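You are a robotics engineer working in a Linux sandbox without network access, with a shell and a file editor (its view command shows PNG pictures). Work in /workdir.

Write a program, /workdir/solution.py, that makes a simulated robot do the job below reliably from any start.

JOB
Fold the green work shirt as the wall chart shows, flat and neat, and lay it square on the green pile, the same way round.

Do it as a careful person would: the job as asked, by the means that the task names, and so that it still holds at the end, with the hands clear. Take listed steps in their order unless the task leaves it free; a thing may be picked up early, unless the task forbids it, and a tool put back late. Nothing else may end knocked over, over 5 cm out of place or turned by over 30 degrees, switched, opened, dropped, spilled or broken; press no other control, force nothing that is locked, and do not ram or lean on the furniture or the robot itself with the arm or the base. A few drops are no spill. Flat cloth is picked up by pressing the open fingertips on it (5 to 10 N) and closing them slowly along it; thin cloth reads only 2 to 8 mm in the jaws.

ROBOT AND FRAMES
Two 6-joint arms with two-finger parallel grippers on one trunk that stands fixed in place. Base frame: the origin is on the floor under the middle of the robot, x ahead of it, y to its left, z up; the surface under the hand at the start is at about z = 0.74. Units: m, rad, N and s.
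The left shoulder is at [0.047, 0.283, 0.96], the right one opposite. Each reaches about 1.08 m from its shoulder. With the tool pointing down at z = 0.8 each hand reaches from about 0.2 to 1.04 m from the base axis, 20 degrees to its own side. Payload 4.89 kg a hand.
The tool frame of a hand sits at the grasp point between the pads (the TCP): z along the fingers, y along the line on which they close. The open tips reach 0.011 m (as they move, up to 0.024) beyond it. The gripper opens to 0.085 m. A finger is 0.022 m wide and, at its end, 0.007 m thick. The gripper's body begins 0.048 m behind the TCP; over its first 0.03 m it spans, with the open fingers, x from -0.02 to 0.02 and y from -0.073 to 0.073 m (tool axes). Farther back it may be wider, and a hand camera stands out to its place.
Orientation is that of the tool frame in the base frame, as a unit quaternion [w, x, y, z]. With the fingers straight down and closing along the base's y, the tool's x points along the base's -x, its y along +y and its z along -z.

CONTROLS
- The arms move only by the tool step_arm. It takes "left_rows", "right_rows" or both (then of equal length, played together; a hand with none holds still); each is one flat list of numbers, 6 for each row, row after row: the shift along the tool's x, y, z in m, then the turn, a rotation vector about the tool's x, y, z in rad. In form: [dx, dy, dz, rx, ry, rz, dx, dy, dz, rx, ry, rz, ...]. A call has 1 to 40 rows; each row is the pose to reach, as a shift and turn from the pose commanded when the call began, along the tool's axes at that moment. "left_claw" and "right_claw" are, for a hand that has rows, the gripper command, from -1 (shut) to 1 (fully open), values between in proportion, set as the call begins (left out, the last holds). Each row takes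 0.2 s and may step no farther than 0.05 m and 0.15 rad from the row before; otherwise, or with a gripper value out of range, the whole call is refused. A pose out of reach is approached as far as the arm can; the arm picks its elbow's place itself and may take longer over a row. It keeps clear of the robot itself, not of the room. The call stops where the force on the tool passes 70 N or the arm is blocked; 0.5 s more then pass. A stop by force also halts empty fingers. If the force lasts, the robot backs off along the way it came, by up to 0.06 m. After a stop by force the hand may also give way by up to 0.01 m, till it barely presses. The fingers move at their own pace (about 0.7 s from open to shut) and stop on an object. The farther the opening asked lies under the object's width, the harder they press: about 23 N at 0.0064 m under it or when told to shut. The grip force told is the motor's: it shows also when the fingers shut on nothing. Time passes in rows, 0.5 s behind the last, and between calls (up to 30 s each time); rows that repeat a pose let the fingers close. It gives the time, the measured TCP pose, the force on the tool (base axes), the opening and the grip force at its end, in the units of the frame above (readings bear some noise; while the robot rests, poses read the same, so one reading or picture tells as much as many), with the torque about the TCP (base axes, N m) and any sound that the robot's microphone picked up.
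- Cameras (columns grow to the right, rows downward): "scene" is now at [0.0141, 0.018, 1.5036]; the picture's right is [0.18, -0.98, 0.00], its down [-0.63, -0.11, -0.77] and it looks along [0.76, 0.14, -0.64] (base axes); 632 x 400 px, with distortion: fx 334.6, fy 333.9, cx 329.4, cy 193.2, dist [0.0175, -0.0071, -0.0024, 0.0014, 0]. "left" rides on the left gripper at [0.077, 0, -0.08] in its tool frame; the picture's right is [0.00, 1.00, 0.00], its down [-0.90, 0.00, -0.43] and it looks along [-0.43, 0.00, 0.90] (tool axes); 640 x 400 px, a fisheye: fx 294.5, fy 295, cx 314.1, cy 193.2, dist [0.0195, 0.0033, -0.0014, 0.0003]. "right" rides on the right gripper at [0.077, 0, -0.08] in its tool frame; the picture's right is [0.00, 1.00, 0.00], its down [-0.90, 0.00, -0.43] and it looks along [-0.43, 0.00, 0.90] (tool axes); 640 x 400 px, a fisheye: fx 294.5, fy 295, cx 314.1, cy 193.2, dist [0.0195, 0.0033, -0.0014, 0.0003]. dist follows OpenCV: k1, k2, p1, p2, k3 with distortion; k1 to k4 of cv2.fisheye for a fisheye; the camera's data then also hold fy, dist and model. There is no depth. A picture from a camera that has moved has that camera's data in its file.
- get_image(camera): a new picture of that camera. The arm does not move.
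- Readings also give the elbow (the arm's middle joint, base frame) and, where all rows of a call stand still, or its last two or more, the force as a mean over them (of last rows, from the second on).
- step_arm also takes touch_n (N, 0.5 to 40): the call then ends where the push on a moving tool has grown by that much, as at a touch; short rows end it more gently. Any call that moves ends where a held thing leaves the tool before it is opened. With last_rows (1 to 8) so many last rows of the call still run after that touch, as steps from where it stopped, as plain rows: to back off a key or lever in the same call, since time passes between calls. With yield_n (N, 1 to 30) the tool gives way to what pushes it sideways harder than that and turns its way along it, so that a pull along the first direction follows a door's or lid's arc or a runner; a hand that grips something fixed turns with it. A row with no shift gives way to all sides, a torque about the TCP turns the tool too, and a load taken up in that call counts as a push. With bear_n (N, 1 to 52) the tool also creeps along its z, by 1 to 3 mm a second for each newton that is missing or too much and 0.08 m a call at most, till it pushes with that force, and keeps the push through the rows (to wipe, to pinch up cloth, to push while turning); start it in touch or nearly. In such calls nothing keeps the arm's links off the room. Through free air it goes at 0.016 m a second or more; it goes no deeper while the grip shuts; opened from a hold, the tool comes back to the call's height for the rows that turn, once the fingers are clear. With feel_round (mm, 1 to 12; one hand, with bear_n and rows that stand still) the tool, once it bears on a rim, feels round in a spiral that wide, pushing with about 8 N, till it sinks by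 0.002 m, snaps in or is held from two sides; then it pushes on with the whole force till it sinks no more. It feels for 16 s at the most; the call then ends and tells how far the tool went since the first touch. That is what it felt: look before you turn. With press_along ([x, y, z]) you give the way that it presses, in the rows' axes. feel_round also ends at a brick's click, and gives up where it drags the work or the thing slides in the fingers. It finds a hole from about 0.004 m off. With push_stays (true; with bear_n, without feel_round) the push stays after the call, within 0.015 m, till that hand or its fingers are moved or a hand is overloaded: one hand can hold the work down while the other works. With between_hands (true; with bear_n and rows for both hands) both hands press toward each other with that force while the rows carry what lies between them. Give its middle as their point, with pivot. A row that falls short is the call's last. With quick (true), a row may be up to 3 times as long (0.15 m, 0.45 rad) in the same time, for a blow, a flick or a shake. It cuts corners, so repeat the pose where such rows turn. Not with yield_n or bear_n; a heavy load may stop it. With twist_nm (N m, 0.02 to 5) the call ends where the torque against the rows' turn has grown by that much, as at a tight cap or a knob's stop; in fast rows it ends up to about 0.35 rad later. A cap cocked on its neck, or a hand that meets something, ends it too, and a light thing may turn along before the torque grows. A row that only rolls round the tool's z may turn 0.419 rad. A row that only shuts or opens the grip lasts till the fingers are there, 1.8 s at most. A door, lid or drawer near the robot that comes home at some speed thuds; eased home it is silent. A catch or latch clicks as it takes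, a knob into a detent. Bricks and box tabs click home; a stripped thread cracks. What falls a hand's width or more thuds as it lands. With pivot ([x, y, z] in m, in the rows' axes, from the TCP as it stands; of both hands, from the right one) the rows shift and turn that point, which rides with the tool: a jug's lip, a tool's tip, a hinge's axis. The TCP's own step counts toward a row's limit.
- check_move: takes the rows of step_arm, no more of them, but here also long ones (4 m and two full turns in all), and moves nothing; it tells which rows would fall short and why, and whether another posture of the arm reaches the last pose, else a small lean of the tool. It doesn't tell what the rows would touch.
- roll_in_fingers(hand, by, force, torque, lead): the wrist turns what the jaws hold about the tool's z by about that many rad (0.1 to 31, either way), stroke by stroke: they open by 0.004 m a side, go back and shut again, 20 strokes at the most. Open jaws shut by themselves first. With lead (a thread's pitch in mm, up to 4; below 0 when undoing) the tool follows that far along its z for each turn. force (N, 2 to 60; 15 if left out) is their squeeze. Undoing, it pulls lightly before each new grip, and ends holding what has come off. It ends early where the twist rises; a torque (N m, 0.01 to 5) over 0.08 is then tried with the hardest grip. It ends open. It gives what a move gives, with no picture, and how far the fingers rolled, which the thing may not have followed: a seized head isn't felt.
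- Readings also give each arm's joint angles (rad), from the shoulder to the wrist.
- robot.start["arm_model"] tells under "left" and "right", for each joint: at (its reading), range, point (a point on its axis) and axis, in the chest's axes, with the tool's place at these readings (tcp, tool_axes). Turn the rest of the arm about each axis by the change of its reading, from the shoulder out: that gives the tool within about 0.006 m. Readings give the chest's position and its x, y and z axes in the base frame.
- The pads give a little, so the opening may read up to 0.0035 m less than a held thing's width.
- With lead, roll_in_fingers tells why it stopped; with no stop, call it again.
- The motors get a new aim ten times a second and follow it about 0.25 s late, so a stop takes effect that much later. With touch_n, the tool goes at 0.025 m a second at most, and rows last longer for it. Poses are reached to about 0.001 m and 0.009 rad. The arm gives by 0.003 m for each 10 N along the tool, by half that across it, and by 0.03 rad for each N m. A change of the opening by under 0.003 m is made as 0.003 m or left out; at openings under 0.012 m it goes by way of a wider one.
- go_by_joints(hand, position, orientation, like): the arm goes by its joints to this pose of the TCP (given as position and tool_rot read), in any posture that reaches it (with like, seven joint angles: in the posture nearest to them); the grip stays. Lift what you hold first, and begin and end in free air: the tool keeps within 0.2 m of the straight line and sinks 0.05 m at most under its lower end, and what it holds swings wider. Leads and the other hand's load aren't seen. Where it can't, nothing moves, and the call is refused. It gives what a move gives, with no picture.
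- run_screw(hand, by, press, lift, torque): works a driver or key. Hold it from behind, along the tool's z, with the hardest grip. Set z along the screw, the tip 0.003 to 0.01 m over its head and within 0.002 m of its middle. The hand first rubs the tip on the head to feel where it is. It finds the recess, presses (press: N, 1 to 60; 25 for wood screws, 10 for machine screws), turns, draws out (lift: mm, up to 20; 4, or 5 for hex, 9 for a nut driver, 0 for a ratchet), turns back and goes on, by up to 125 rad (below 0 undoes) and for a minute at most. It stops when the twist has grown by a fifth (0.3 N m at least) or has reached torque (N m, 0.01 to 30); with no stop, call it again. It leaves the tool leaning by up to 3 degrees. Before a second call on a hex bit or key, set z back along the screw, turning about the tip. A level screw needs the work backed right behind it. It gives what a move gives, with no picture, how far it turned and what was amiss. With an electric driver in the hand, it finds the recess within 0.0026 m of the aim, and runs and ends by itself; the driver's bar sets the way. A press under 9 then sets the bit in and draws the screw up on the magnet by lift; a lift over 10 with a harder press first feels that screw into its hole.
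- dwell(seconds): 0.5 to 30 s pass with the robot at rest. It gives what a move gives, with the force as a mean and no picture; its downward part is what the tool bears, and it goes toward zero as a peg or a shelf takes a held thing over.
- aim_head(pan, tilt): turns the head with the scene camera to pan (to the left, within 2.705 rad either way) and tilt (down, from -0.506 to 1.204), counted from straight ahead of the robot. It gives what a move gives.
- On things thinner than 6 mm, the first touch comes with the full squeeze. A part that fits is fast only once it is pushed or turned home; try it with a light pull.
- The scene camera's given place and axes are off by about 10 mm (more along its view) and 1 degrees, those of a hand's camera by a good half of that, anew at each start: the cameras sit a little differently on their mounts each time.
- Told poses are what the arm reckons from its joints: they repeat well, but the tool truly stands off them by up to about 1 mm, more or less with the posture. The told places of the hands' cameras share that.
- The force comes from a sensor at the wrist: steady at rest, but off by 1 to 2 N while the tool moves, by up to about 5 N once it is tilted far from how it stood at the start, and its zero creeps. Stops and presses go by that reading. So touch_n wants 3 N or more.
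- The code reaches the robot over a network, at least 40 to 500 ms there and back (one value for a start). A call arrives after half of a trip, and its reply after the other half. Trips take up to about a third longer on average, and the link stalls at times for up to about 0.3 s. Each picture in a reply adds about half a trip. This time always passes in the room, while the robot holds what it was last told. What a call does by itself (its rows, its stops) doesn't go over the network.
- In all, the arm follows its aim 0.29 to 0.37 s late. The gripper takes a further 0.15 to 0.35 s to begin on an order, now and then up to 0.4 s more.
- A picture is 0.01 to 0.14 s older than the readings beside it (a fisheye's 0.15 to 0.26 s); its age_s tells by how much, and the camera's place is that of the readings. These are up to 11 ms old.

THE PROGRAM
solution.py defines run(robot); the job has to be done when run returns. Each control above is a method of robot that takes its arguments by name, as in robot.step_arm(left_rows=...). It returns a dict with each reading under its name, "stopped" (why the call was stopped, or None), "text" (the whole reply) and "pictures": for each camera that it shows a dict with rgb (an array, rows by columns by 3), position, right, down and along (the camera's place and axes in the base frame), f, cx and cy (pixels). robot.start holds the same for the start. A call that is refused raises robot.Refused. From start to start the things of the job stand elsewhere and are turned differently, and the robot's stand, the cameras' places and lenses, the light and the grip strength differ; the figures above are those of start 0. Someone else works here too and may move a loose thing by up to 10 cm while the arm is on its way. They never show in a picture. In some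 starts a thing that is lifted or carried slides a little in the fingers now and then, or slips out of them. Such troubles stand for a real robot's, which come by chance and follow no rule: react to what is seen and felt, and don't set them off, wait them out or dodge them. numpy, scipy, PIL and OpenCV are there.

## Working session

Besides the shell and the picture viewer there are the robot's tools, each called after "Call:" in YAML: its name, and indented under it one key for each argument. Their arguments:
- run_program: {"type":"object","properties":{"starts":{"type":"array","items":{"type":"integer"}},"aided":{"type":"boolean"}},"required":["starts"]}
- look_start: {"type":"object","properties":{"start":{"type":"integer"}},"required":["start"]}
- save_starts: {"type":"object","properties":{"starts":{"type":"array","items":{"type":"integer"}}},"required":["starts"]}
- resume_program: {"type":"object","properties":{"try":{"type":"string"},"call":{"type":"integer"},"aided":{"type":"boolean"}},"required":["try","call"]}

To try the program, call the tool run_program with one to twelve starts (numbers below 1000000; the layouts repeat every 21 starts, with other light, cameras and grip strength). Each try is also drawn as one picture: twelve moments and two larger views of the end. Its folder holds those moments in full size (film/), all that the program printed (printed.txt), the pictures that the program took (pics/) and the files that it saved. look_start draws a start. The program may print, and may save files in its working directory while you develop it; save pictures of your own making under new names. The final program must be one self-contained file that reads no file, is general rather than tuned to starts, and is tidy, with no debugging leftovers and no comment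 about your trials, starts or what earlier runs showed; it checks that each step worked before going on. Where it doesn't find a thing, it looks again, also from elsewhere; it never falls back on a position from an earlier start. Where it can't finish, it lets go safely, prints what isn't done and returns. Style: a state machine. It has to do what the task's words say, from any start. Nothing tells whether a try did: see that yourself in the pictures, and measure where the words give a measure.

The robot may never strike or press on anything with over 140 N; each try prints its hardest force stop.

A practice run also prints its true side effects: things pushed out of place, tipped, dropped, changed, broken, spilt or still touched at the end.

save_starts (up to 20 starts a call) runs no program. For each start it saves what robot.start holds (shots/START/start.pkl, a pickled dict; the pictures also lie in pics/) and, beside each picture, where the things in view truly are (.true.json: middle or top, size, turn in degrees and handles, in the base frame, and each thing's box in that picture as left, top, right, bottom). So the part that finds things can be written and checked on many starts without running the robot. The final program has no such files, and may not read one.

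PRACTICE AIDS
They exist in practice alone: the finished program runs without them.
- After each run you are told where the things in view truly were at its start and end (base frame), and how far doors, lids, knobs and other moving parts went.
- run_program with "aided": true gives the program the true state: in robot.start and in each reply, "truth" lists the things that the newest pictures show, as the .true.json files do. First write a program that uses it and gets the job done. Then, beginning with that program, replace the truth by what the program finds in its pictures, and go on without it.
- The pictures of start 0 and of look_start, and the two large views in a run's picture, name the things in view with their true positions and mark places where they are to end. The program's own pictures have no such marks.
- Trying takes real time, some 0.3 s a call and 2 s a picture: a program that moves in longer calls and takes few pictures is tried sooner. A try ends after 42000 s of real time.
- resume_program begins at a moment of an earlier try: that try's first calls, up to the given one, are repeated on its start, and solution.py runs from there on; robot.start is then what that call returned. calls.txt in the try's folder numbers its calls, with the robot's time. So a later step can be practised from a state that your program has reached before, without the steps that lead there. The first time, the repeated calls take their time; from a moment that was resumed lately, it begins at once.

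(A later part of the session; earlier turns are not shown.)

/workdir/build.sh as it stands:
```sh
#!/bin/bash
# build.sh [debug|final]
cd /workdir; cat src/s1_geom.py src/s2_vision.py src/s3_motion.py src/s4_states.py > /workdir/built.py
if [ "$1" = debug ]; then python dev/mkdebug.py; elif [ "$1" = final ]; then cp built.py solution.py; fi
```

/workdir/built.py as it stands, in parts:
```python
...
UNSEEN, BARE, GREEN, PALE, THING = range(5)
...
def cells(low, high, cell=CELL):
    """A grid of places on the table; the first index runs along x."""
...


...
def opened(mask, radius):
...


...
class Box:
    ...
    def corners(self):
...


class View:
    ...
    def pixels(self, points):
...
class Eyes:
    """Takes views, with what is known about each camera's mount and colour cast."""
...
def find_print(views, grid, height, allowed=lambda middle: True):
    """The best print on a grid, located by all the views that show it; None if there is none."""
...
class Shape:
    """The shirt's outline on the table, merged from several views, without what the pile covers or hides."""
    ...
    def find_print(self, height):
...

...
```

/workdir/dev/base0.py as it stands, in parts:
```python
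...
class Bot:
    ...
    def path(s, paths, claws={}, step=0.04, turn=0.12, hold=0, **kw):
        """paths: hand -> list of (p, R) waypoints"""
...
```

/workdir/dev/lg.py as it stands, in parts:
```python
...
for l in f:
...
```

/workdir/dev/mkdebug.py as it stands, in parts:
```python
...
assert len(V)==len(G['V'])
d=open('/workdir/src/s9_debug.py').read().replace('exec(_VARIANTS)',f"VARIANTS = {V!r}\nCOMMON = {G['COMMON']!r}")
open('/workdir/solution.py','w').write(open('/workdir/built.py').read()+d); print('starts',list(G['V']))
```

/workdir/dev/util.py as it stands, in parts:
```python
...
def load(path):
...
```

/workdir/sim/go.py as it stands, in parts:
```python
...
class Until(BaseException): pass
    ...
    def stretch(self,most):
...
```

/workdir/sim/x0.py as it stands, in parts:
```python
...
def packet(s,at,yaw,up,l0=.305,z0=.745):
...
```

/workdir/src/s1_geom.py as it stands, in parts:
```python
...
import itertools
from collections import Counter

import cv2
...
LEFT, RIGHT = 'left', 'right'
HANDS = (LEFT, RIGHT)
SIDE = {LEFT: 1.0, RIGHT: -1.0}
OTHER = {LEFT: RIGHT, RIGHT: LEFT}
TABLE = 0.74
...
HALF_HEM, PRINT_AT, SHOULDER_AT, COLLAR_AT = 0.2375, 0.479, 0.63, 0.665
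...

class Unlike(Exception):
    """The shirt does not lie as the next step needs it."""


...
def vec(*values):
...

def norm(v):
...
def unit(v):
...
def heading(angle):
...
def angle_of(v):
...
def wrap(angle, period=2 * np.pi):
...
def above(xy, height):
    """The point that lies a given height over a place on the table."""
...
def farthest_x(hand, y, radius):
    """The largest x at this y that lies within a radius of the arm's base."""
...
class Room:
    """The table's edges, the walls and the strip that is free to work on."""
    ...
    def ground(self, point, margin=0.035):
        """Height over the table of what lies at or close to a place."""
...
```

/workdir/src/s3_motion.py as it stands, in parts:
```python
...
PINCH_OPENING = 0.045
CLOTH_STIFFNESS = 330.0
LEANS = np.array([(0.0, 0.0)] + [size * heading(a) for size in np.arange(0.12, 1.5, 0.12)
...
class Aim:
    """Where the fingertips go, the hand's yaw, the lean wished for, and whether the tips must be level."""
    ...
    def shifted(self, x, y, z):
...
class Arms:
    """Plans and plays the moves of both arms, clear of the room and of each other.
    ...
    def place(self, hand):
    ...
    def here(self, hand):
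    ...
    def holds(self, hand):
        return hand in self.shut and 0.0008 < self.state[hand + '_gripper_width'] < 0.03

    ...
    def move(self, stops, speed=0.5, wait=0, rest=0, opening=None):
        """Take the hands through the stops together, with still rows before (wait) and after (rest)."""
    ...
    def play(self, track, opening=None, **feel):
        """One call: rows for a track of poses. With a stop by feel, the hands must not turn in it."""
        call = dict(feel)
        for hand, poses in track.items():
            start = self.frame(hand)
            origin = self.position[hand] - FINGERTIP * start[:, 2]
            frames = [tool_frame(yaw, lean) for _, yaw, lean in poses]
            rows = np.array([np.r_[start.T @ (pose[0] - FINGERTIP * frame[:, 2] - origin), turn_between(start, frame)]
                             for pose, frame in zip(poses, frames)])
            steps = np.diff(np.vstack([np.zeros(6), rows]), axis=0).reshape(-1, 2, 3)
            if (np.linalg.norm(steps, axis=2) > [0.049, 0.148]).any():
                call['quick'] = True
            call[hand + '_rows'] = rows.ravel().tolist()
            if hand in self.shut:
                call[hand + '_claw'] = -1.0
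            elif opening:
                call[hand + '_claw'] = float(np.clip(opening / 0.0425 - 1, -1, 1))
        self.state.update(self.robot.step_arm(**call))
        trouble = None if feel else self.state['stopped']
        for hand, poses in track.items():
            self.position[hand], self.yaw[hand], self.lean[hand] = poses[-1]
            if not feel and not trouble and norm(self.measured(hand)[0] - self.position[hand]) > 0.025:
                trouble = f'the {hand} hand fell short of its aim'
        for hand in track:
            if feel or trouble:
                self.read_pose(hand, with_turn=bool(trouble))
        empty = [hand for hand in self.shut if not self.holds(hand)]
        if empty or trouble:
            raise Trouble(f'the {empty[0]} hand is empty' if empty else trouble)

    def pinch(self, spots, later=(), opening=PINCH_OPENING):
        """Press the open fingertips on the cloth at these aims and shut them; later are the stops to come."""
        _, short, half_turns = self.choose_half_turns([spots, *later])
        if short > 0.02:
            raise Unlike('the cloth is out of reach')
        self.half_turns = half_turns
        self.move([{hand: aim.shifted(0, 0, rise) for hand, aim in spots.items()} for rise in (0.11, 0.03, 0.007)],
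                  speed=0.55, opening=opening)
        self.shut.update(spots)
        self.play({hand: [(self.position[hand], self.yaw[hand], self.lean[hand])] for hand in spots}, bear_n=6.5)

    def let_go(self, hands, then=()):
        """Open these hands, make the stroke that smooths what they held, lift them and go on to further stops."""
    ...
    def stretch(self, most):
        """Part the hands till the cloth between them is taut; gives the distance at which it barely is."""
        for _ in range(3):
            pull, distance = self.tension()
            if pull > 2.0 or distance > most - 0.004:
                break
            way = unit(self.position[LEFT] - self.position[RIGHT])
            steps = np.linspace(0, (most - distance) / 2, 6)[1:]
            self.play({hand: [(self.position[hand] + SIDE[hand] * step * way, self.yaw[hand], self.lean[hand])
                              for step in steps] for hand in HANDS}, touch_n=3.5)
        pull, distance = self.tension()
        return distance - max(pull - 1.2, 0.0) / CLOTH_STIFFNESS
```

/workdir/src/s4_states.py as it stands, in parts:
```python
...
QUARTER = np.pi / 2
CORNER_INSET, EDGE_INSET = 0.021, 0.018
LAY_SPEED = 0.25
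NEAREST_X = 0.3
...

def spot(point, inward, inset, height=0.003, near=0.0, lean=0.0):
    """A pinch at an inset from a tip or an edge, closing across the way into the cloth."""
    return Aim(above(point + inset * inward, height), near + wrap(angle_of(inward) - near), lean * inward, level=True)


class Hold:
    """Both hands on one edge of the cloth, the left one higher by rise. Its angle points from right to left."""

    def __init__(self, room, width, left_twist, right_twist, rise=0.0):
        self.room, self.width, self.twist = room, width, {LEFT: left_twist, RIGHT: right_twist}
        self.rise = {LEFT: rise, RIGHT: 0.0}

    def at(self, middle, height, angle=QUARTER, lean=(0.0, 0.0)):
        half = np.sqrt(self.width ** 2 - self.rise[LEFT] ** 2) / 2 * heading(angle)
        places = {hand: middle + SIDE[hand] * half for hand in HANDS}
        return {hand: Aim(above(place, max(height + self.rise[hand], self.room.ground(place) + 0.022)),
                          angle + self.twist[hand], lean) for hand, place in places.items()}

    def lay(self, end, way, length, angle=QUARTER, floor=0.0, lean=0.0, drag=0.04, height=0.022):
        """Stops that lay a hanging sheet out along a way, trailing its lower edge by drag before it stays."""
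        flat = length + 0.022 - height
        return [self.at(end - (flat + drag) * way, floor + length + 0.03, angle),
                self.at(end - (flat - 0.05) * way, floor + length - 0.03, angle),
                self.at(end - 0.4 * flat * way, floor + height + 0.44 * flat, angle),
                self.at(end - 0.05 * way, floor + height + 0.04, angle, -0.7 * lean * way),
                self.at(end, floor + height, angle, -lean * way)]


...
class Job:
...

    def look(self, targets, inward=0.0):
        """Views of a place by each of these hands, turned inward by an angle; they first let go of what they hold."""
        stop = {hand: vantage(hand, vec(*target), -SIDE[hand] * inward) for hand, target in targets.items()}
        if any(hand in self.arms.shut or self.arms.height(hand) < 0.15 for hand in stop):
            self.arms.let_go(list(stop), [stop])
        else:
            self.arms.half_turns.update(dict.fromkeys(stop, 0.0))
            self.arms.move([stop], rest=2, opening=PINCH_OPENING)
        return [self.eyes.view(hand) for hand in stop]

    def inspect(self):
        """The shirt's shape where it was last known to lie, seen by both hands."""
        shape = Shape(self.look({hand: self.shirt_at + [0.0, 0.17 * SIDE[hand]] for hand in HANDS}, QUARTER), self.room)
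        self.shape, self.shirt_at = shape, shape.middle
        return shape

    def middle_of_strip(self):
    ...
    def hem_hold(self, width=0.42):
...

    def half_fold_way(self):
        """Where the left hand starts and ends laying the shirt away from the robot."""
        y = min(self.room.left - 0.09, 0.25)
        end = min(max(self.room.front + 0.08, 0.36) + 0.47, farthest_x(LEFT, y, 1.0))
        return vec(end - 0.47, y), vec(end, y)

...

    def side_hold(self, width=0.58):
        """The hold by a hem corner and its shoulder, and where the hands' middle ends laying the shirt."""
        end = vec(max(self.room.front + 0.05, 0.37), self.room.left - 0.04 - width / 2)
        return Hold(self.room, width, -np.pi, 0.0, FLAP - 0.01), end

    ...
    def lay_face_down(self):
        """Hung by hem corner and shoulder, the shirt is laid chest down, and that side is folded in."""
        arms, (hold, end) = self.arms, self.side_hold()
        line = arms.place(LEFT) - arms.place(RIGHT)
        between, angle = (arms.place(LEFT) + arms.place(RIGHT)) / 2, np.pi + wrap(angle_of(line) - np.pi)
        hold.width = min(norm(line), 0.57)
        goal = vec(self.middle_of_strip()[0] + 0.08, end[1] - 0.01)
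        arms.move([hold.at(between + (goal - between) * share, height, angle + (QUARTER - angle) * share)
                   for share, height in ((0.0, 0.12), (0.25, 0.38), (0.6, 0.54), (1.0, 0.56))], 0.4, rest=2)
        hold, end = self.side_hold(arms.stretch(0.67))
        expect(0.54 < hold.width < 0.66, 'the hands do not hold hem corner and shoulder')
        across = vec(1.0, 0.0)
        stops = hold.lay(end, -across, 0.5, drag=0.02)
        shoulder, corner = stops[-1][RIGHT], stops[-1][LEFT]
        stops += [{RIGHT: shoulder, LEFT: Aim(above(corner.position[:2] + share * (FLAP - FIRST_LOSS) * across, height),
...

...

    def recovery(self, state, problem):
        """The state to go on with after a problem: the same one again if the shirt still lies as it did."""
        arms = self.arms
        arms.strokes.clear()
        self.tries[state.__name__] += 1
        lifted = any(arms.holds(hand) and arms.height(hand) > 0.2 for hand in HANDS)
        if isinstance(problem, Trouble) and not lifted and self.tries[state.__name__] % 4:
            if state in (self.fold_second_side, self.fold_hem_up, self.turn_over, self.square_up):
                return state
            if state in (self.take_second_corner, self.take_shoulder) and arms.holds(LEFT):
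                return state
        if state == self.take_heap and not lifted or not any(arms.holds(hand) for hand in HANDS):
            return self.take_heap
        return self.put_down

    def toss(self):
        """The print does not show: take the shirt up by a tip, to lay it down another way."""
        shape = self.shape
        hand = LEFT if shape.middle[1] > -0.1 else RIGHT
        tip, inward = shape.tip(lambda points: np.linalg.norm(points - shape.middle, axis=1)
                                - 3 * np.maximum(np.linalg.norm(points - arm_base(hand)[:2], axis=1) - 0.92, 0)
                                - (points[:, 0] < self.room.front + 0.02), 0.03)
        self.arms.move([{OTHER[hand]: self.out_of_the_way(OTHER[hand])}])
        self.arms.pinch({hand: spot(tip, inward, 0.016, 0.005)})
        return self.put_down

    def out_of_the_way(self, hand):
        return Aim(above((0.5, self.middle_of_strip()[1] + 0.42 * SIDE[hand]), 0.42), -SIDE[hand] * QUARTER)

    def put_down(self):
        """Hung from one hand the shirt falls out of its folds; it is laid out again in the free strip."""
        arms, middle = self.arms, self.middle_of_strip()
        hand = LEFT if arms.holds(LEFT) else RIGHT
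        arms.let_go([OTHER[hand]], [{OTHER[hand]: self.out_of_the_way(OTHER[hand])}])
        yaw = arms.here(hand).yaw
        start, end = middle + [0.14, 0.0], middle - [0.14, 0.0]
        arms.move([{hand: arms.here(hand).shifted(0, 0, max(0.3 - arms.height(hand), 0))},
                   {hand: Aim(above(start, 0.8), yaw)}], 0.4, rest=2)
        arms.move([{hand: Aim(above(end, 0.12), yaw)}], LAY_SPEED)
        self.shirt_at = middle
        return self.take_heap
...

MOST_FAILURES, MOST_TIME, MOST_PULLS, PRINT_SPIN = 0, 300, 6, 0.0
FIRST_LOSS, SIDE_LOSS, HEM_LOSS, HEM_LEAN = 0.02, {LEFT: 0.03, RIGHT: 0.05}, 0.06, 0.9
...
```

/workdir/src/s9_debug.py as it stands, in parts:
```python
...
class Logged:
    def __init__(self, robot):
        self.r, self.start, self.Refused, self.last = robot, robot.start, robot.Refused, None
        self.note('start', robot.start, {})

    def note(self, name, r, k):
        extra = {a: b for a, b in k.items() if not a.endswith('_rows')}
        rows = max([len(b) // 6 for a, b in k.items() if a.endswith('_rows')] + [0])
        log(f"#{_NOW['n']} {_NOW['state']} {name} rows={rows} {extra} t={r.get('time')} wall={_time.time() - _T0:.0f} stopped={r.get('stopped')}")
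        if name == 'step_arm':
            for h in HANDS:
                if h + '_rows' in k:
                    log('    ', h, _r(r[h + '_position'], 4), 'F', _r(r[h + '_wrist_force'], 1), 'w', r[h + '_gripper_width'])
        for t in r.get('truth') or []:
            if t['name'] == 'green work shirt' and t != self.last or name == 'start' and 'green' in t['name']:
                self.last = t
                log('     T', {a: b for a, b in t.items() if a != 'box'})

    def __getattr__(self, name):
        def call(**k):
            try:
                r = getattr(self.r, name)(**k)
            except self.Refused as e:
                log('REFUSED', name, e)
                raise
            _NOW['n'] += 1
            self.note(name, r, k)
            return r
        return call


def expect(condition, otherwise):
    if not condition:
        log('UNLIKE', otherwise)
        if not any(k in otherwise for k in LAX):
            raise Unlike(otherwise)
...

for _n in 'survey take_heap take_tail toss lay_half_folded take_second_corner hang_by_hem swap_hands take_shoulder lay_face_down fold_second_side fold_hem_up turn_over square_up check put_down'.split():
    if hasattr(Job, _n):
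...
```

```bash
cd /workdir && cp -r src /tmp/src_006 && python - <<'EOF'
import re
def sub(f,a,b,n=1):
    s=open(f).read(); assert s.count(a)>=1,(f,a); assert n==0 or s.count(a)==n,(f,a,s.count(a)); open(f,'w').write(s.replace(a,b))
f='src/s1_geom.py'
sub(f,'''class Unlike(Exception):''','''class Missed(Trouble):
    """A pinch caught too little of the cloth."""


class Unlike(Exception):''')
f='src/s3_motion.py'
sub(f,'CLOTH_STIFFNESS = 330.0','CLOTH_STIFFNESS = 150.0')
sub(f,"0.0008 < self.state","0.0006 < self.state")
sub(f,'''        self.move([{hand: aim.shifted(0, 0, rise) for hand, aim in spots.items()} for rise in (0.11, 0.03, 0.007)],
                  speed=0.55, opening=opening)
        self.shut.update(spots)
        self.play({hand: [(self.position[hand], self.yaw[hand], self.lean[hand])] for hand in spots}, bear_n=6.5)
''','''        self.move([{hand: aim.shifted(0, 0, rise) for hand, aim in spots.items()} for rise in (0.11, 0.03, 0.006, -0.002)],
                  speed=0.55, opening=opening)
        if min(self.state[hand + '_wrist_force'][2] for hand in spots) < 3.0:
            self.press(spots)
        self.shut.update(spots)
        self.press(spots)
        for hand in spots:
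            if not 0.0018 < self.state[hand + '_gripper_width'] < 0.03:
                raise Missed(f'the {hand} hand did not catch the cloth')

    def press(self, hands):
        self.play({hand: [(self.position[hand], self.yaw[hand], self.lean[hand])] for hand in hands}, bear_n=6.5)
''')
sub(f,'''        empty = [hand for hand in self.shut if not self.holds(hand)]
''','''        empty = [hand for hand in self.shut if not self.holds(hand) and not ('bear_n' in feel and hand in track)]
''')
sub(f,'touch_n=3.5','touch_n=3.0')

f='src/s4_states.py'
s=open(f).read()
a=s.index('def spot('); b=s.index('class Hold')
s=s[:a]+s[b:]
s=re.sub(r'(?<![\w.])spot\(','self.spot(',s)
a=s.index('    def __init__(self, robot):'); b=s.index('    def look(')
s=s[:a]+'''    def __init__(self, robot):
        self.robot, self.room, self.eyes = robot, Room(), Eyes(robot)
        self.arms = Arms(robot, self.room)
        self.shirt_at, self.packet, self.gear_at = None, None, None
        self.keeper, self.misses, self.pulls = LEFT, 0, 0

    def run(self):
        state, failures = self.survey, 0
        while state:
            try:
                state, self.misses = state(), 0
            except (Trouble, Unlike, self.robot.Refused) as problem:
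                print(f'{state.__name__}: {problem}')
                failures += 1
                if failures > MOST_FAILURES or self.arms.state['time'] > MOST_TIME or self.room.pile is None:
                    print('Not done: the shirt does not lie folded and square on the pile.')
                    return self.give_up()
                state = self.recovery(state, problem)
        print('The shirt lies folded on the pile.')

    # -- helpers

    def spot(self, point, inward, inset, height=0.003, near=0.0, lean=0.0):
        """A pinch at an inset from a tip or an edge, closing across the way into the cloth; deeper after a miss."""
        return Aim(above(point + (inset + 0.005 * self.misses) * inward, height),
                   near + wrap(angle_of(inward) - near), lean * inward, level=True)

    def hanging(self, top, kind):
        """The depths under a point at which the head's camera sees a kind of surface, one for each small patch."""
        view, window = self.eyes.view('scene'), cells((-0.12, 0.1), (0.12, top[2] - TABLE), 0.005)
        points = (top + np.dstack([0 * window[..., 0], window * [1, -1]])).astype('f4')
        return window[opened(cv2.remap(view.kinds, *view.pixels(points), cv2.INTER_NEAREST) == kind, 1), 1]

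'''+s[b:]
s=s.replace("self.shape, self.shirt_at = shape, shape.middle","self.shirt_at = shape.middle")
a=s.index('    def half_fold_way('); b=s.index('    def side_hold(')
s=s[:a]+'''    def doubled_hold(self):
        """The hold in which the shirt hangs doubled, and the stop at which it is stretched."""
        hold = Hold(self.room, 0.5, -1.1 * np.pi, 0.0)
        return hold, hold.at(vec(max(self.room.front + 0.18, 0.46), self.middle_of_strip()[1] + 0.03), 0.54)

    def take_heap(self):
        """The right hand takes the chest by its print, and the left hand the hem corner farthest from it."""
        shape = self.inspect()
        gear = shape.find_print(0.025)
        expect(gear is not None, 'the print does not show')
        tip, inward = shape.tip(lambda points: np.linalg.norm(points - gear.middle, axis=1), 0.03)
        away = unit(gear.middle - tip)
        rim = shape.tip(lambda points: points @ away)[0] - gear.middle
        chest = gear.middle + (rim / 2 if norm(rim) < 0.08 else 0.0)
        hang = self.doubled_hold()[1]
        self.arms.pinch({LEFT: self.spot(tip, inward, TAB_INSET, 0.005, near=-1.0),
                         RIGHT: self.spot(chest, -away, 0.0, 0.012, near=2.0)},
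                        [hang, {**hang, LEFT: self.hem_hold().at(self.middle_of_strip(), 0.7)[LEFT]}])
        return self.lay_half_folded

    def lay_doubled(self, least):
        """Stretch the shirt between the hands and lay it down, what hangs lowest nearest to the robot."""
        arms, room, (hold, hang) = self.arms, self.room, self.doubled_hold()
        low = min(arms.height(hand) for hand in HANDS)
        arms.move([{hand: arms.here(hand).shifted(0, 0, max(low + 0.15 - arms.height(hand), 0)) for hand in HANDS},
                   hang], 0.4, rest=2)
        hold.width = arms.stretch(0.82) - 0.005
        expect(hold.width > least, 'the hands do not hold the right places')
        y, height = (min(room.left - 0.09, 0.25), 0.022) if hold.width < 0.635 else (room.left + 0.03, 0.18)
        x = min(max(room.front + 0.08, 0.36) + 0.49 - height, farthest_x(LEFT, y, 1.0))
        arms.move(hold.lay(vec(x, y - hold.width / 2), vec(1.0, 0.0), 0.43, height=height), LAY_SPEED)

    def lay_half_folded(self):
        """Stretched from a hem corner to the chest or the collar, the shirt hangs with its other hem corner lowest."""
        self.lay_doubled(0.52)
        return self.take_second_corner

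    def take_second_corner(self):
        arms, held = self.arms, self.arms.place(LEFT)
        shape = Shape(self.look({RIGHT: held + [arms.height(LEFT) - 0.32, -0.25]}), self.room)
        tip, inward = shape.tip(lambda points: points @ heading(0.9 * np.pi))
        expect(0.35 < norm(tip - held) + arms.height(LEFT) < 0.56, 'the second hem corner has not come out')
        arms.pinch({RIGHT: self.spot(tip, inward, CORNER_INSET)}, [self.hem_hold().at(self.middle_of_strip(), 0.7)])
        return self.hang_by_hem

    def hang_by_hem(self):
        """Hung by both hem corners the shirt falls open; it is then laid chest up, hem toward the robot."""
        arms, hold, middle = self.arms, self.hem_hold(), self.middle_of_strip()
        line = arms.place(LEFT) - arms.place(RIGHT)
        between = (arms.place(LEFT) + arms.place(RIGHT)) / 2
        hold.width = min(hold.width, norm(line))
        lifted = hold.at((between + middle) / 2, 0.45, QUARTER + wrap(angle_of(line) - QUARTER) / 2)
        hold.width = 0.41
        arms.move([{hand: arms.here(hand).shifted(0, 0, 0.15) for hand in HANDS}, lifted, hold.at(middle, 0.76)], 0.4, rest=2)
        hold.width = arms.stretch(0.53)
        expect(0.4 < hold.width < 0.497, 'the hands do not hold the two hem corners')
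        hold.width -= 0.005
        pale = self.hanging((arms.position[LEFT] + arms.position[RIGHT]) / 2, PALE)
        if (abs(pale - PRINT_AT - 0.02) < 0.1).sum() > 64:
            return self.swap_hands
        stops = hold.lay(vec(NEAREST_X, middle[1]), vec(-1.0, 0.0), COLLAR_AT, drag=0.06, height=0.14)
        arms.move(stops[:1], 0.35)
        arms.move(stops[1:], LAY_SPEED)
        return self.take_shoulder

'''+s[b:]
s=s.replace("hold, end = self.side_hold(arms.stretch(0.67))\n        expect(0.54 < hold.width < 0.66,","hold, end = self.side_hold(arms.stretch(0.71) - 0.01)\n        expect(0.57 < hold.width < 0.68,")
a=s.index('    def recovery('); b=s.index('MOST_FAILURES, MOST_TIME, MOST_PULLS')
s=s[:a]+'''    def recovery(self, state, problem):
        """The state to go on with after a problem."""
        arms = self.arms
        arms.strokes.clear()
        if isinstance(problem, Missed) and self.misses < 2:
            self.misses += 1
            return self.pinch_tail if state == self.take_tail else state
        self.misses = 0
        if state == self.square_up:
            return self.take_packet
        held = [hand for hand in HANDS if arms.holds(hand)]
        if not held or state in (self.take_heap, self.take_any, self.take_second_corner):
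            self.shirt_at = self.middle_of_strip()
            return self.take_any
        if RIGHT in held and state in (self.hang_by_hem, self.swap_hands, self.fold_hem_up):
            return self.hand_over
        if state != self.lay_diagonal or self.keeper not in held:
            self.keeper = held[0]
        return self.take_tail

    def aside(self, hand):
        """A stop that takes a hand out of the other's way."""
        return {hand: Aim(above((0.5, self.middle_of_strip()[1] + 0.42 * SIDE[hand]), 0.42), -SIDE[hand] * QUARTER)}

    def hang_from(self, hand):
        """The other hand lets go, and the shirt is hung from this one alone."""
        arms, middle = self.arms, self.middle_of_strip()
        arms.let_go([OTHER[hand]], [self.aside(OTHER[hand])])
        arms.move([{hand: arms.here(hand).shifted(0, 0, max(0.3 - arms.height(hand), 0))}, self.hung(hand)], 0.4, rest=2)

    def hung(self, hand):
        return {hand: Aim(above(self.middle_of_strip() + [0.0, 0.04 * SIDE[hand]], 0.82), -SIDE[hand] * QUARTER)}

    def put_down(self, hand):
        """Lay the shirt down in the free strip, the held point at its near left."""
        self.hang_from(hand)
        middle = self.shirt_at = self.middle_of_strip()
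        self.arms.move([{hand: Aim(above(middle + shift, height), -SIDE[hand] * QUARTER)}
                        for shift, height in (((0.15, -0.02), 0.75), ((0.1, 0.0), 0.3), ((-0.18, 0.1), 0.03))], LAY_SPEED)

    def hand_over(self):
        """The right hand lays its hem corner down for the left hand to take."""
        self.put_down(RIGHT)
        return self.take_any

    def take_any(self):
        """Begin afresh: the left hand takes the shirt by the tip that points its way."""
        shape, front = self.inspect(), self.room.front
        tip, inward = shape.tip(lambda points: points @ heading(0.87 * np.pi) - (points[:, 0] < max(front + 0.015, 0.25)), 0.03)
        self.arms.move([self.aside(RIGHT)])
        self.arms.pinch({LEFT: self.spot(tip, inward, CORNER_INSET, 0.005, near=-1.0)},
                        [self.hung(LEFT), {LEFT: self.hem_hold().at(self.middle_of_strip(), 0.7)[LEFT]}])
        self.keeper = LEFT
        return self.take_tail

    def take_packet(self):
        """Begin afresh with a badly folded shirt that lies on or next to the pile."""
        chest = self.packet.at(0.04, 0.03)
        self.arms.let_go(HANDS)
        self.arms.move([self.aside(LEFT)])
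        self.arms.pinch({RIGHT: self.spot(chest, vec(0.0, 1.0), 0.0, self.room.ground(chest, 0.0) + 0.012)}, [self.hung(RIGHT)])
        self.keeper = RIGHT
        return self.take_tail

    def take_tail(self):
        """What hangs lowest from one hand is a hem corner or a sleeve: it is trailed out on the table."""
        arms, hand = self.arms, self.keeper
        self.hang_from(hand)
        length = self.hanging(arms.position[hand], GREEN).max(initial=0.4)
        start = vec(max(self.room.front + 0.04, 0.36), self.middle_of_strip()[1] - 0.04 * SIDE[hand])
        end = start + [0.34, 0.17 * SIDE[hand]]
        arms.move([{hand: Aim(above(start, min(length + 0.03, 0.8)), -SIDE[hand] * QUARTER)}], 0.35)
        arms.move([{hand: Aim(above(end, length - 0.27), -SIDE[hand] * QUARTER)}], LAY_SPEED)
        return self.pinch_tail

    def pinch_tail(self):
        """The free hand takes the tail. After two rounds the hands hold a hem corner and the opposite sleeve."""
        arms, hand, kept = self.arms, OTHER[self.keeper], self.arms.place(self.keeper)
        way = unit(vec(-2.0, SIDE[hand]))
        tip, inward = Shape(self.look({hand: kept + 0.33 * way}), self.room).tip(lambda points: points @ way)
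        long = arms.height(self.keeper) > 0.39
        arms.pinch({hand: self.spot(tip, inward, CORNER_INSET, 0.004, near=-SIDE[hand])},
                   [self.doubled_hold()[1] if long else self.hung(hand)])
        self.keeper = hand
        return self.lay_diagonal if long else self.take_tail

    def lay_diagonal(self):
        self.lay_doubled(0.68)
        return self.take_collar

    def take_collar(self):
        """With the diagonal laid down, the tip on the near right is the collar, if the left hand has the hem."""
        arms = self.arms
        shape = Shape(self.look({RIGHT: arms.place(LEFT) + [-0.22, -0.5]}), self.room)
        tip, inward = shape.tip(lambda points: points @ heading(-0.886 * np.pi))
        arms.pinch({RIGHT: self.spot(tip, inward, CORNER_INSET, 0.004, near=1.0)}, [self.doubled_hold()[1]])
        return self.lay_half_folded

    def swap_hands(self):
        """The chest faces the robot: the hem is laid down lengthwise, so that the hands can change corners."""
        hold, middle = self.hem_hold(), self.middle_of_strip()
        self.shirt_at = middle = vec(max(self.room.front + 0.29, 0.56), middle[1])
        self.arms.move([hold.at(middle + [0.0, -0.05], 0.7, 0.0)], 0.3)
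        self.arms.move([hold.at(middle + [0.0, aside], height, 0.0) for aside, height in ((-0.07, 0.24), (0.15, 0.03))], LAY_SPEED)
        return self.take_hem

    def take_hem(self):
        shape = self.inspect()
        self.arms.pinch({hand: self.spot(*shape.tip(lambda points: points @ vec(-0.6 * SIDE[hand], 1.0)), CORNER_INSET,
                                         near=-1.0 if hand == LEFT else 4.0) for hand in HANDS},
                        [self.hem_hold().at(self.middle_of_strip(), 0.7)])
        return self.hang_by_hem

    def give_up(self):
        """Set down what is held and take the hands away."""
        try:
            for hand in HANDS:
                if self.arms.holds(hand) and self.arms.height(hand) > 0.1:
                    self.put_down(hand)
                    break
            self.arms.let_go(HANDS)
        except (Trouble, Unlike, self.robot.Refused) as problem:
            print(f'letting go: {problem}')


TAB_INSET = 0.018
'''+s[b:]
s=s.replace("return self.pinch_tail if state == self.take_tail else state","return state")
s=s.replace("MOST_FAILURES, MOST_TIME, MOST_PULLS, PRINT_SPIN = 0, 300, 6, 0.0","MOST_FAILURES, MOST_TIME, MOST_PULLS, PRINT_SPIN = 6, 400, 6, 0.0")
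open(f,'w').write(s)
sub('src/s1_geom.py','from collections import Counter\n','')
ST='survey take_heap take_any take_packet take_tail pinch_tail lay_diagonal take_collar hand_over take_hem lay_half_folded take_second_corner hang_by_hem swap_hands take_shoulder lay_face_down fold_second_side fold_hem_up turn_over square_up check'
old='survey take_heap take_tail toss lay_half_folded take_second_corner hang_by_hem swap_hands take_shoulder lay_face_down fold_second_side fold_hem_up turn_over square_up check put_down'
sub('src/s9_debug.py',old,ST); sub('sim/go.py',old,ST)
EOF
./build.sh; cd sim; python go.py "17,0" until=fold_second_side
```

```text
   0.0 survey 
   7.8 take_heap 
  16.9 lay_half_folded 
       stretch 0.517 {'left': array([-0.226,  0.024]), 'right': array([0.   , 0.499])}
       UNLIKE the hands do not hold the right places
lay_half_folded: the hands do not hold the right places
  22.0 take_tail 
  33.9 pinch_tail 
  42.6 lay_diagonal 
       stretch 0.696 {'left': array([-0.226,  0.024]), 'right': array([0.247, 0.572])}
  54.4 take_collar 
  63.3 lay_half_folded 
       stretch 0.400 {'left': array([-0.226,  0.024]), 'right': array([0.005, 0.256])}
       UNLIKE the hands do not hold the right places
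lay_half_folded: the hands do not hold the right places
  66.8 take_tail 
  78.7 pinch_tail 
  86.0 lay_diagonal 
       stretch 0.670 {'left': array([-0.226,  0.024]), 'right': array([0.22 , 0.579])}
       UNLIKE the hands do not hold the right places
lay_diagonal: the hands do not hold the right places
  93.6 take_tail 
 105.5 pinch_tail 
 112.8 take_tail 
 126.0 pinch_tail 
 134.5 take_tail 
 148.0 pinch_tail 
 155.6 take_tail 
 169.2 pinch_tail 
 176.7 take_tail 
 190.2 pinch_tail 
 197.7 take_tail 
 211.2 pinch_tail 
 219.0 take_tail 
 232.5 pinch_tail 
 239.7 take_tail 
 253.2 pinch_tail 
 261.0 take_tail 
 274.6 pinch_tail 
 282.2 take_tail 
 295.7 pinch_tail 
 303.4 take_tail 
 316.9 pinch_tail 
 324.7 take_tail 
 338.2 pinch_tail 
 345.6 take_tail 
 359.1 pinch_tail 
 366.8 take_tail 
 380.3 pinch_tail 
 387.6 take_tail 
 401.1 pinch_tail 
 408.7 take_tail 
 422.8 pinch_tail 
 430.5 take_tail 
 444.6 pinch_tail 
 452.3 take_tail 
 466.4 pinch_tail 
 474.1 take_tail 
 488.2 pinch_tail 
 495.9 take_tail 
 509.9 pinch_tail 
 517.7 take_tail 
 531.7 pinch_tail 
 539.4 take_tail 
 553.5 pinch_tail 
 561.2 take_tail 
 575.3 pinch_tail 
 583.0 take_tail 
 597.1 pinch_tail 
 604.8 take_tail 
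 618.8 pinch_tail 
 626.5 take_tail 
 640.5 pinch_tail 
 648.3 take_tail 
 662.3 pinch_tail 
 670.0 take_tail 
 684.1 pinch_tail 
 691.8 take_tail 
 705.8 pinch_tail 
 713.5 take_tail 
 727.5 pinch_tail 
 735.2 take_tail 
 749.2 pinch_tail 
 756.9 take_tail 
 770.9 pinch_tail 
 778.6 take_tail 
 792.6 pinch_tail 
 800.3 take_tail 
 814.3 pinch_tail 
 822.0 take_tail 
 836.0 pinch_tail 
 843.7 take_tail 
 857.7 pinch_tail 
 865.4 take_tail 
 879.4 pinch_tail 
 887.1 take_tail 
 901.1 pinch_tail 
 908.8 take_tail 
 922.8 pinch_tail 
 930.5 take_tail 
 944.5 pinch_tail 
 952.3 take_tail 
 966.3 pinch_tail 
 974.0 take_tail 
 988.1 pinch_tail 
 995.8 take_tail 
1009.8 pinch_tail 
1017.5 take_tail 
1031.5 pinch_tail 
1039.2 take_tail 
1053.2 pinch_tail 
1061.0 take_tail 
1075.0 pinch_tail 
1082.7 take_tail 
1096.8 pinch_tail 
1104.5 take_tail 
1118.5 pinch_tail 
1126.3 take_tail 
1140.3 pinch_tail 
1148.0 take_tail 
1162.1 pinch_tail 
1169.8 take_tail 
1183.8 pinch_tail 
1191.5 take_tail 
1205.6 pinch_tail 
1213.2 take_tail 
1227.3 pinch_tail 
1234.9 take_tail 
1249.0 pinch_tail 
1256.7 take_tail 
1270.7 pinch_tail 
1278.4 take_tail 
1292.5 pinch_tail 
1300.2 take_tail 
1314.2 pinch_tail 
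1321.9 take_tail 
1335.9 pinch_tail 
1343.6 take_tail 
1357.6 pinch_tail 
1365.7 take_tail 
1379.8 pinch_tail 
1387.5 take_tail 
1401.5 pinch_tail 
1409.6 take_tail 
1423.6 pinch_tail 
1431.3 take_tail 
1445.3 pinch_tail 
pinch_tail: the shirt is not in sight
Not done: the shirt does not lie folded and square on the pile.
room [-0.    -0.01   0.02   0.003  0.173] pile [-0.013 -0.003] 0.0
17 pinch_tail -166..-71(60) 190..-142(85) 190..-71(90) -309..0(116) 143..-71(59) len 230 top 99 wall 479 ['overstretch 2 @65.7', 'overstretch 3 @65.7', 'overstretch 4 @65.9']
   0.0 survey 
   7.8 take_heap 
  16.6 lay_half_folded 
       stretch 0.517 {'left': array([-0.226,  0.024]), 'right': array([0.   , 0.499])}
       UNLIKE the hands do not hold the right places
lay_half_folded: the hands do not hold the right places
  21.7 take_tail 
  35.3 pinch_tail 
  44.0 lay_diagonal 
       stretch 0.693 {'left': array([-0.226,  0.024]), 'right': array([0.247, 0.572])}
  56.0 take_collar 
  66.4 lay_half_folded 
       stretch 0.486 {'left': array([-0.226,  0.024]), 'right': array([-0.321,  0.499])}
       UNLIKE the hands do not hold the right places
lay_half_folded: the hands do not hold the right places
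  69.9 take_tail 
  81.9 pinch_tail 
  89.3 lay_diagonal 
       stretch 0.684 {'left': array([-0.226,  0.024]), 'right': array([0.229, 0.561])}
       UNLIKE the hands do not hold the right places
lay_diagonal: the hands do not hold the right places
  97.2 take_tail 
 109.1 pinch_tail 
 117.8 lay_diagonal 
       stretch 0.656 {'left': array([-0.195,  0.019]), 'right': array([0.229, 0.561])}
       UNLIKE the hands do not hold the right places
lay_diagonal: the hands do not hold the right places
 125.1 take_tail 
 137.1 pinch_tail 
 144.3 lay_diagonal 
       stretch 0.645 {'left': array([-0.195,  0.019]), 'right': array([0.22 , 0.572])}
       UNLIKE the hands do not hold the right places
lay_diagonal: the hands do not hold the right places
 151.4 take_tail 
 163.7 pinch_tail 
 171.0 lay_diagonal 
       stretch 0.624 {'left': array([-0.193,  0.024]), 'right': array([0.22 , 0.572])}
       UNLIKE the hands do not hold the right places
lay_diagonal: the hands do not hold the right places
 177.7 take_tail 
 190.0 pinch_tail 
pinch_tail: the right hand did not catch the cloth
Not done: the shirt does not lie folded and square on the pile.
room [-0.    -0.01   0.02   0.003  0.173] pile [-0.006  0.   ] 0.007
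0 pinch_tail 214..-190(175) 48..-142(135) 71..-214(97) 261..-309(178) 216..-190(212) len 308 top 121 wall 27 []
```

```bash
cd /workdir && T=T python dev/lg.py 006_start17 35 56 | cut -c1-200; T=T python dev/lg.py 006_start3 27 40 | cut -c1-200; python dev/lg.py 006_start19 17 30 | cut -c1-200
```

```text
#35 76.7s r21  |R [.5001,-.4811,1.1826] F [-.2,-.3,.0] w .0448
      T top 1.396 open 0.07 own [[.633,.377,1.383],[.624,.42,.92],[.626,.403,.741],[.719,.367,.822]] neck [0.684,0.378,0.768]
#36 79.4s r9  |L [.6736,-.0469,1.551] F [3.7,-1.4,-1.0] w .002
      T top 1.542 open 0.08 own [[.696,-.062,1.535],[.752,-.028,1.072],[.751,-.095,.741],[.624,-.142,.972]] neck [0.646,0.025,0.817]
#37 83.4s r16  |L [.4105,-.0598,.8829] F [1.3,-.1,.2] w .002
      T top 0.863 open 0.20 own [[.411,-.057,.85],[.573,.039,.759],[.76,-.014,.741],[.613,-.18,.741]] neck [0.68,0.005,0.755]
===== take_heap 83.4
#38 87.2s r12  |L [.5501,.109,1.1827] F [.3,-.2,-.1] w .0448 |R [.5501,-.2282,1.1833] F [-.6,-.5,.1] w .0448
      T top 0.842 open 0.21 own [[.343,-.031,.752],[.573,.039,.759],[.76,-.014,.741],[.613,-.18,.741]] neck [0.68,0.005,0.755] [39l] [40r]
===== toss 87.2
#41 89.1s r4  |R [.4997,-.4802,1.1828] F [-.7,-.1,.4] w .0448
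pinch {'left': ([0.356, -0.034, 0.745], -0.1)}
#42 91.4s r8  |L [.3566,-.0346,.7751] F [.2,.1,.4] w .0448
#43 94.6s r1 bear_n |L [.3573,-.0347,.7668] F [.9,.3,7.5] w .0024
      T top 0.842 open 0.21 own [[.339,-.033,.744],[.573,.039,.759],[.76,-.014,.741],[.613,-.18,.741]] neck [0.68,0.005,0.755]
===== put_down 94.6
#44 97.4s r10  |R [.5,-.4805,1.1827] F [-.7,.0,.9] w .0448
#45 101.0s r14  |L [.6727,-.0468,1.5488] F [3.8,-1.7,-.6] w .0024
      T top 1.557 open 0.07 own [[.677,-.062,1.524],[.65,-.122,1.106],[.815,-.106,.784],[.758,-.158,1.019]] neck [0.684,-0.048,0.863]
#46 105.0s r16  |L [.4106,-.0603,.8833] F [.7,-.2,.0] w .0024
      T top 0.869 open 0.18 own [[.392,-.058,.86],[.454,-.055,.741],[.768,-.039,.741],[.655,-.17,.741]] neck [0.646,-0.003,0.744]
===== take_heap 105.0
#47 109.2s r14  |L [.5502,.1085,1.1828] F [.3,-.2,-.2] w .0452 |R [.5504,-.2283,1.1827] F [-.7,-.7,-.3] w .0448
      T top 0.851 open 0.20 own [[.336,-.061,.742],[.454,-.055,.741],[.768,-.039,.741],[.655,-.17,.741]] neck [0.646,-0.003,0.744] [48l] [49r]
===== toss 109.2
#50 111.1s r4  |R [.4988,-.4797,1.1834] F [.2,-.2,.2] w .0448
pinch {'left': ([0.342, -0.083, 0.745], -0.11)}
#51 113.4s r8  |L [.3424,-.0837,.7752] F [.1,-.1,.2] w .0452
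      T top 0.851 open 0.20 own [[.336,-.059,.742],[.454,-.055,.741],[.768,-.039,.741],[.655,-.17,.741]] neck [0.646,-0.003,0.744]
#52 116.0s r1 bear_n |L [.3429,-.0836,.7684] F [-1.0,-.6,6.9] w .0064
      T top 0.850 open 0.19 own [[.339,-.07,.741],[.454,-.055,.741],[.768,-.039,.741],[.655,-.17,.741]] neck [0.646,-0.003,0.744]
===== put_down 116.0
#53 118.8s r10  |R [.4994,-.4804,1.1833] F [.1,-.1,.6] w .0448
      T top 0.850 open 0.19 own [[.339,-.07,.741],[.454,-.055,.741],[.768,-.039,.741],[.655,-.17,.741]] neck [0.646,-0.003,0.744]
#54 122.4s r14  |L [.6726,-.0471,1.5484] F [3.9,-1.8,-1.2] w .006
      T top 1.566 open 0.08 own [[.696,-.061,1.517],[.67,-.069,1.174],[.827,-.116,.842],[.697,-.152,1.044]] neck [0.745,0.004,0.912]
#55 126.4s r16  |L [.4106,-.0592,.8829] F [.3,-.3,-.4] w .0056
      T top 0.878 open 0.17 own [[.401,-.051,.841],[.494,.025,.742],[.761,-.09,.741],[.543,-.142,.741]] neck [0.652,0.003,0.744]
===== take_heap 126.4
#56 130.6s r14  |L [.5503,.1092,1.183] F [-.2,-.6,-.6] w .0448 |R [.5505,-.2282,1.1831] F [-.7,-.4,.2] w .0448
      T top 0.850 open 0.19 own [[.332,-.112,.75],[.494,.025,.742],[.761,-.09,.741],[.543,-.142,.741]] neck [0.652,0.003,0.744]

#27 56.6s r1 bear_n |R [.4641,-.0056,.7723] F [.5,.5,1.0] w .0
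===== take_second_corner 56.6
#28 60.6s r12  |R [.5464,-.0001,1.1826] F [.3,.2,.2] w .0449
      T top 0.812 open 0.54 own [[.818,.242,.742],[.473,.021,.745],[.562,-.348,.78],[.62,-.2,.741]] neck [0.8,-0.385,0.762] [29r]
pinch {'right': ([0.464, -0.005, 0.743], -0.2)}
#30 63.4s r6  |R [.4636,-.0049,.774] F [.3,.4,1.1] w .0449
#31 65.1s r1 bear_n |R [.4638,-.005,.7726] F [.2,-.3,.8] w .0
#32 67.9s r6  |L [.8448,.2504,.9049] F [.3,-.4,.7] w .0456 |R [.4641,-.0057,.8918] F [.6,-.1,.5] w .0452
      T top 0.812 open 0.55 own [[.819,.239,.742],[.473,.021,.745],[.562,-.348,.78],[.62,-.2,.741]] neck [0.8,-0.385,0.762]
room {'front': 0.295, 'back': 1.085, 'wall': -0.675, 'left': 0.382, 'right': -0.243, 'tall': 0.517} ([0.581, -0.417], -0.1999999999999995, np.float64(0.34032359141269586))

#17 28.6s r8  |R [.8445,-.1214,.78] F [.5,.9,-.2] w .0449
#18 32.3s r1 bear_n |R [.8447,-.1213,.7725] F [1.4,.7,6.2] w .0064
===== take_tail 32.3
#19 35.8s r13  |R [.6353,.0478,1.4345] F [.3,3.2,-2.4] w .0059
#20 39.5s r14  |R [.6451,-.2999,1.0829] F [-.2,.3,-.6] w .0059
#21 42.5s r6  |L [.6469,.1393,1.1836] F [-.6,.0,.1] w .0451 [22l]
pinch {'left': ([0.593, 0.02, 0.745], -1.2)}
#23 45.1s r6  |L [.5926,.0207,.7746] F [-.8,-.2,.7] w .0451
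#24 47.9s r1 bear_n |L [.5931,.0207,.7699] F [-.2,-.8,4.5] w .0029
===== lay_half_folded 47.9
#25 50.8s r10  |L [.5237,.2042,1.3018] F [-.4,-.9,-.4] w .0029 |R [.5252,-.2559,1.3031] F [.0,1.0,-1.6] w .0059
#26 55.0s r5 touch_n STOP stopped in row 5 (right hand): the force on the to |L [.5234,.278,1.3016] F [-.4,-2.8,-.4] w .0029 |R [.5253,-.329,1.303] F [.6,3.2,-1.2] w .0059
stretch 0.6015
#27 59.5s r18  |L [.8953,.2432,.7852] F [-.8,-1.2,.5] w .0029 |R [.8945,-.3526,.7854] F [-.1,1.4,.3] w .0059
===== take_second_corner 59.5
#28 63.9s r14  |R [.5961,-.0064,1.1833] F [.6,.5,-.5] w .0451 [29r]
pinch {'right': ([0.563, 0.026, 0.743], -0.36)}
#30 66.4s r6  |R [.563,.026,.7728] F [.7,.2,.2] w .0451
```

```bash
cd /workdir && python - <<'EOF'
import pickle,sys
sys.path.insert(0,'sim')
import numpy as np,cv2
f=pickle.load(open('/tmp/sim17/film.pkl','rb'))
ims=f[1:21]
cv2.imwrite('pics/a.png',np.vstack([np.hstack(ims[i:i+5]) for i in range(0,20,5)])[...,::-1])
EOF
```

```text
(no output)
```

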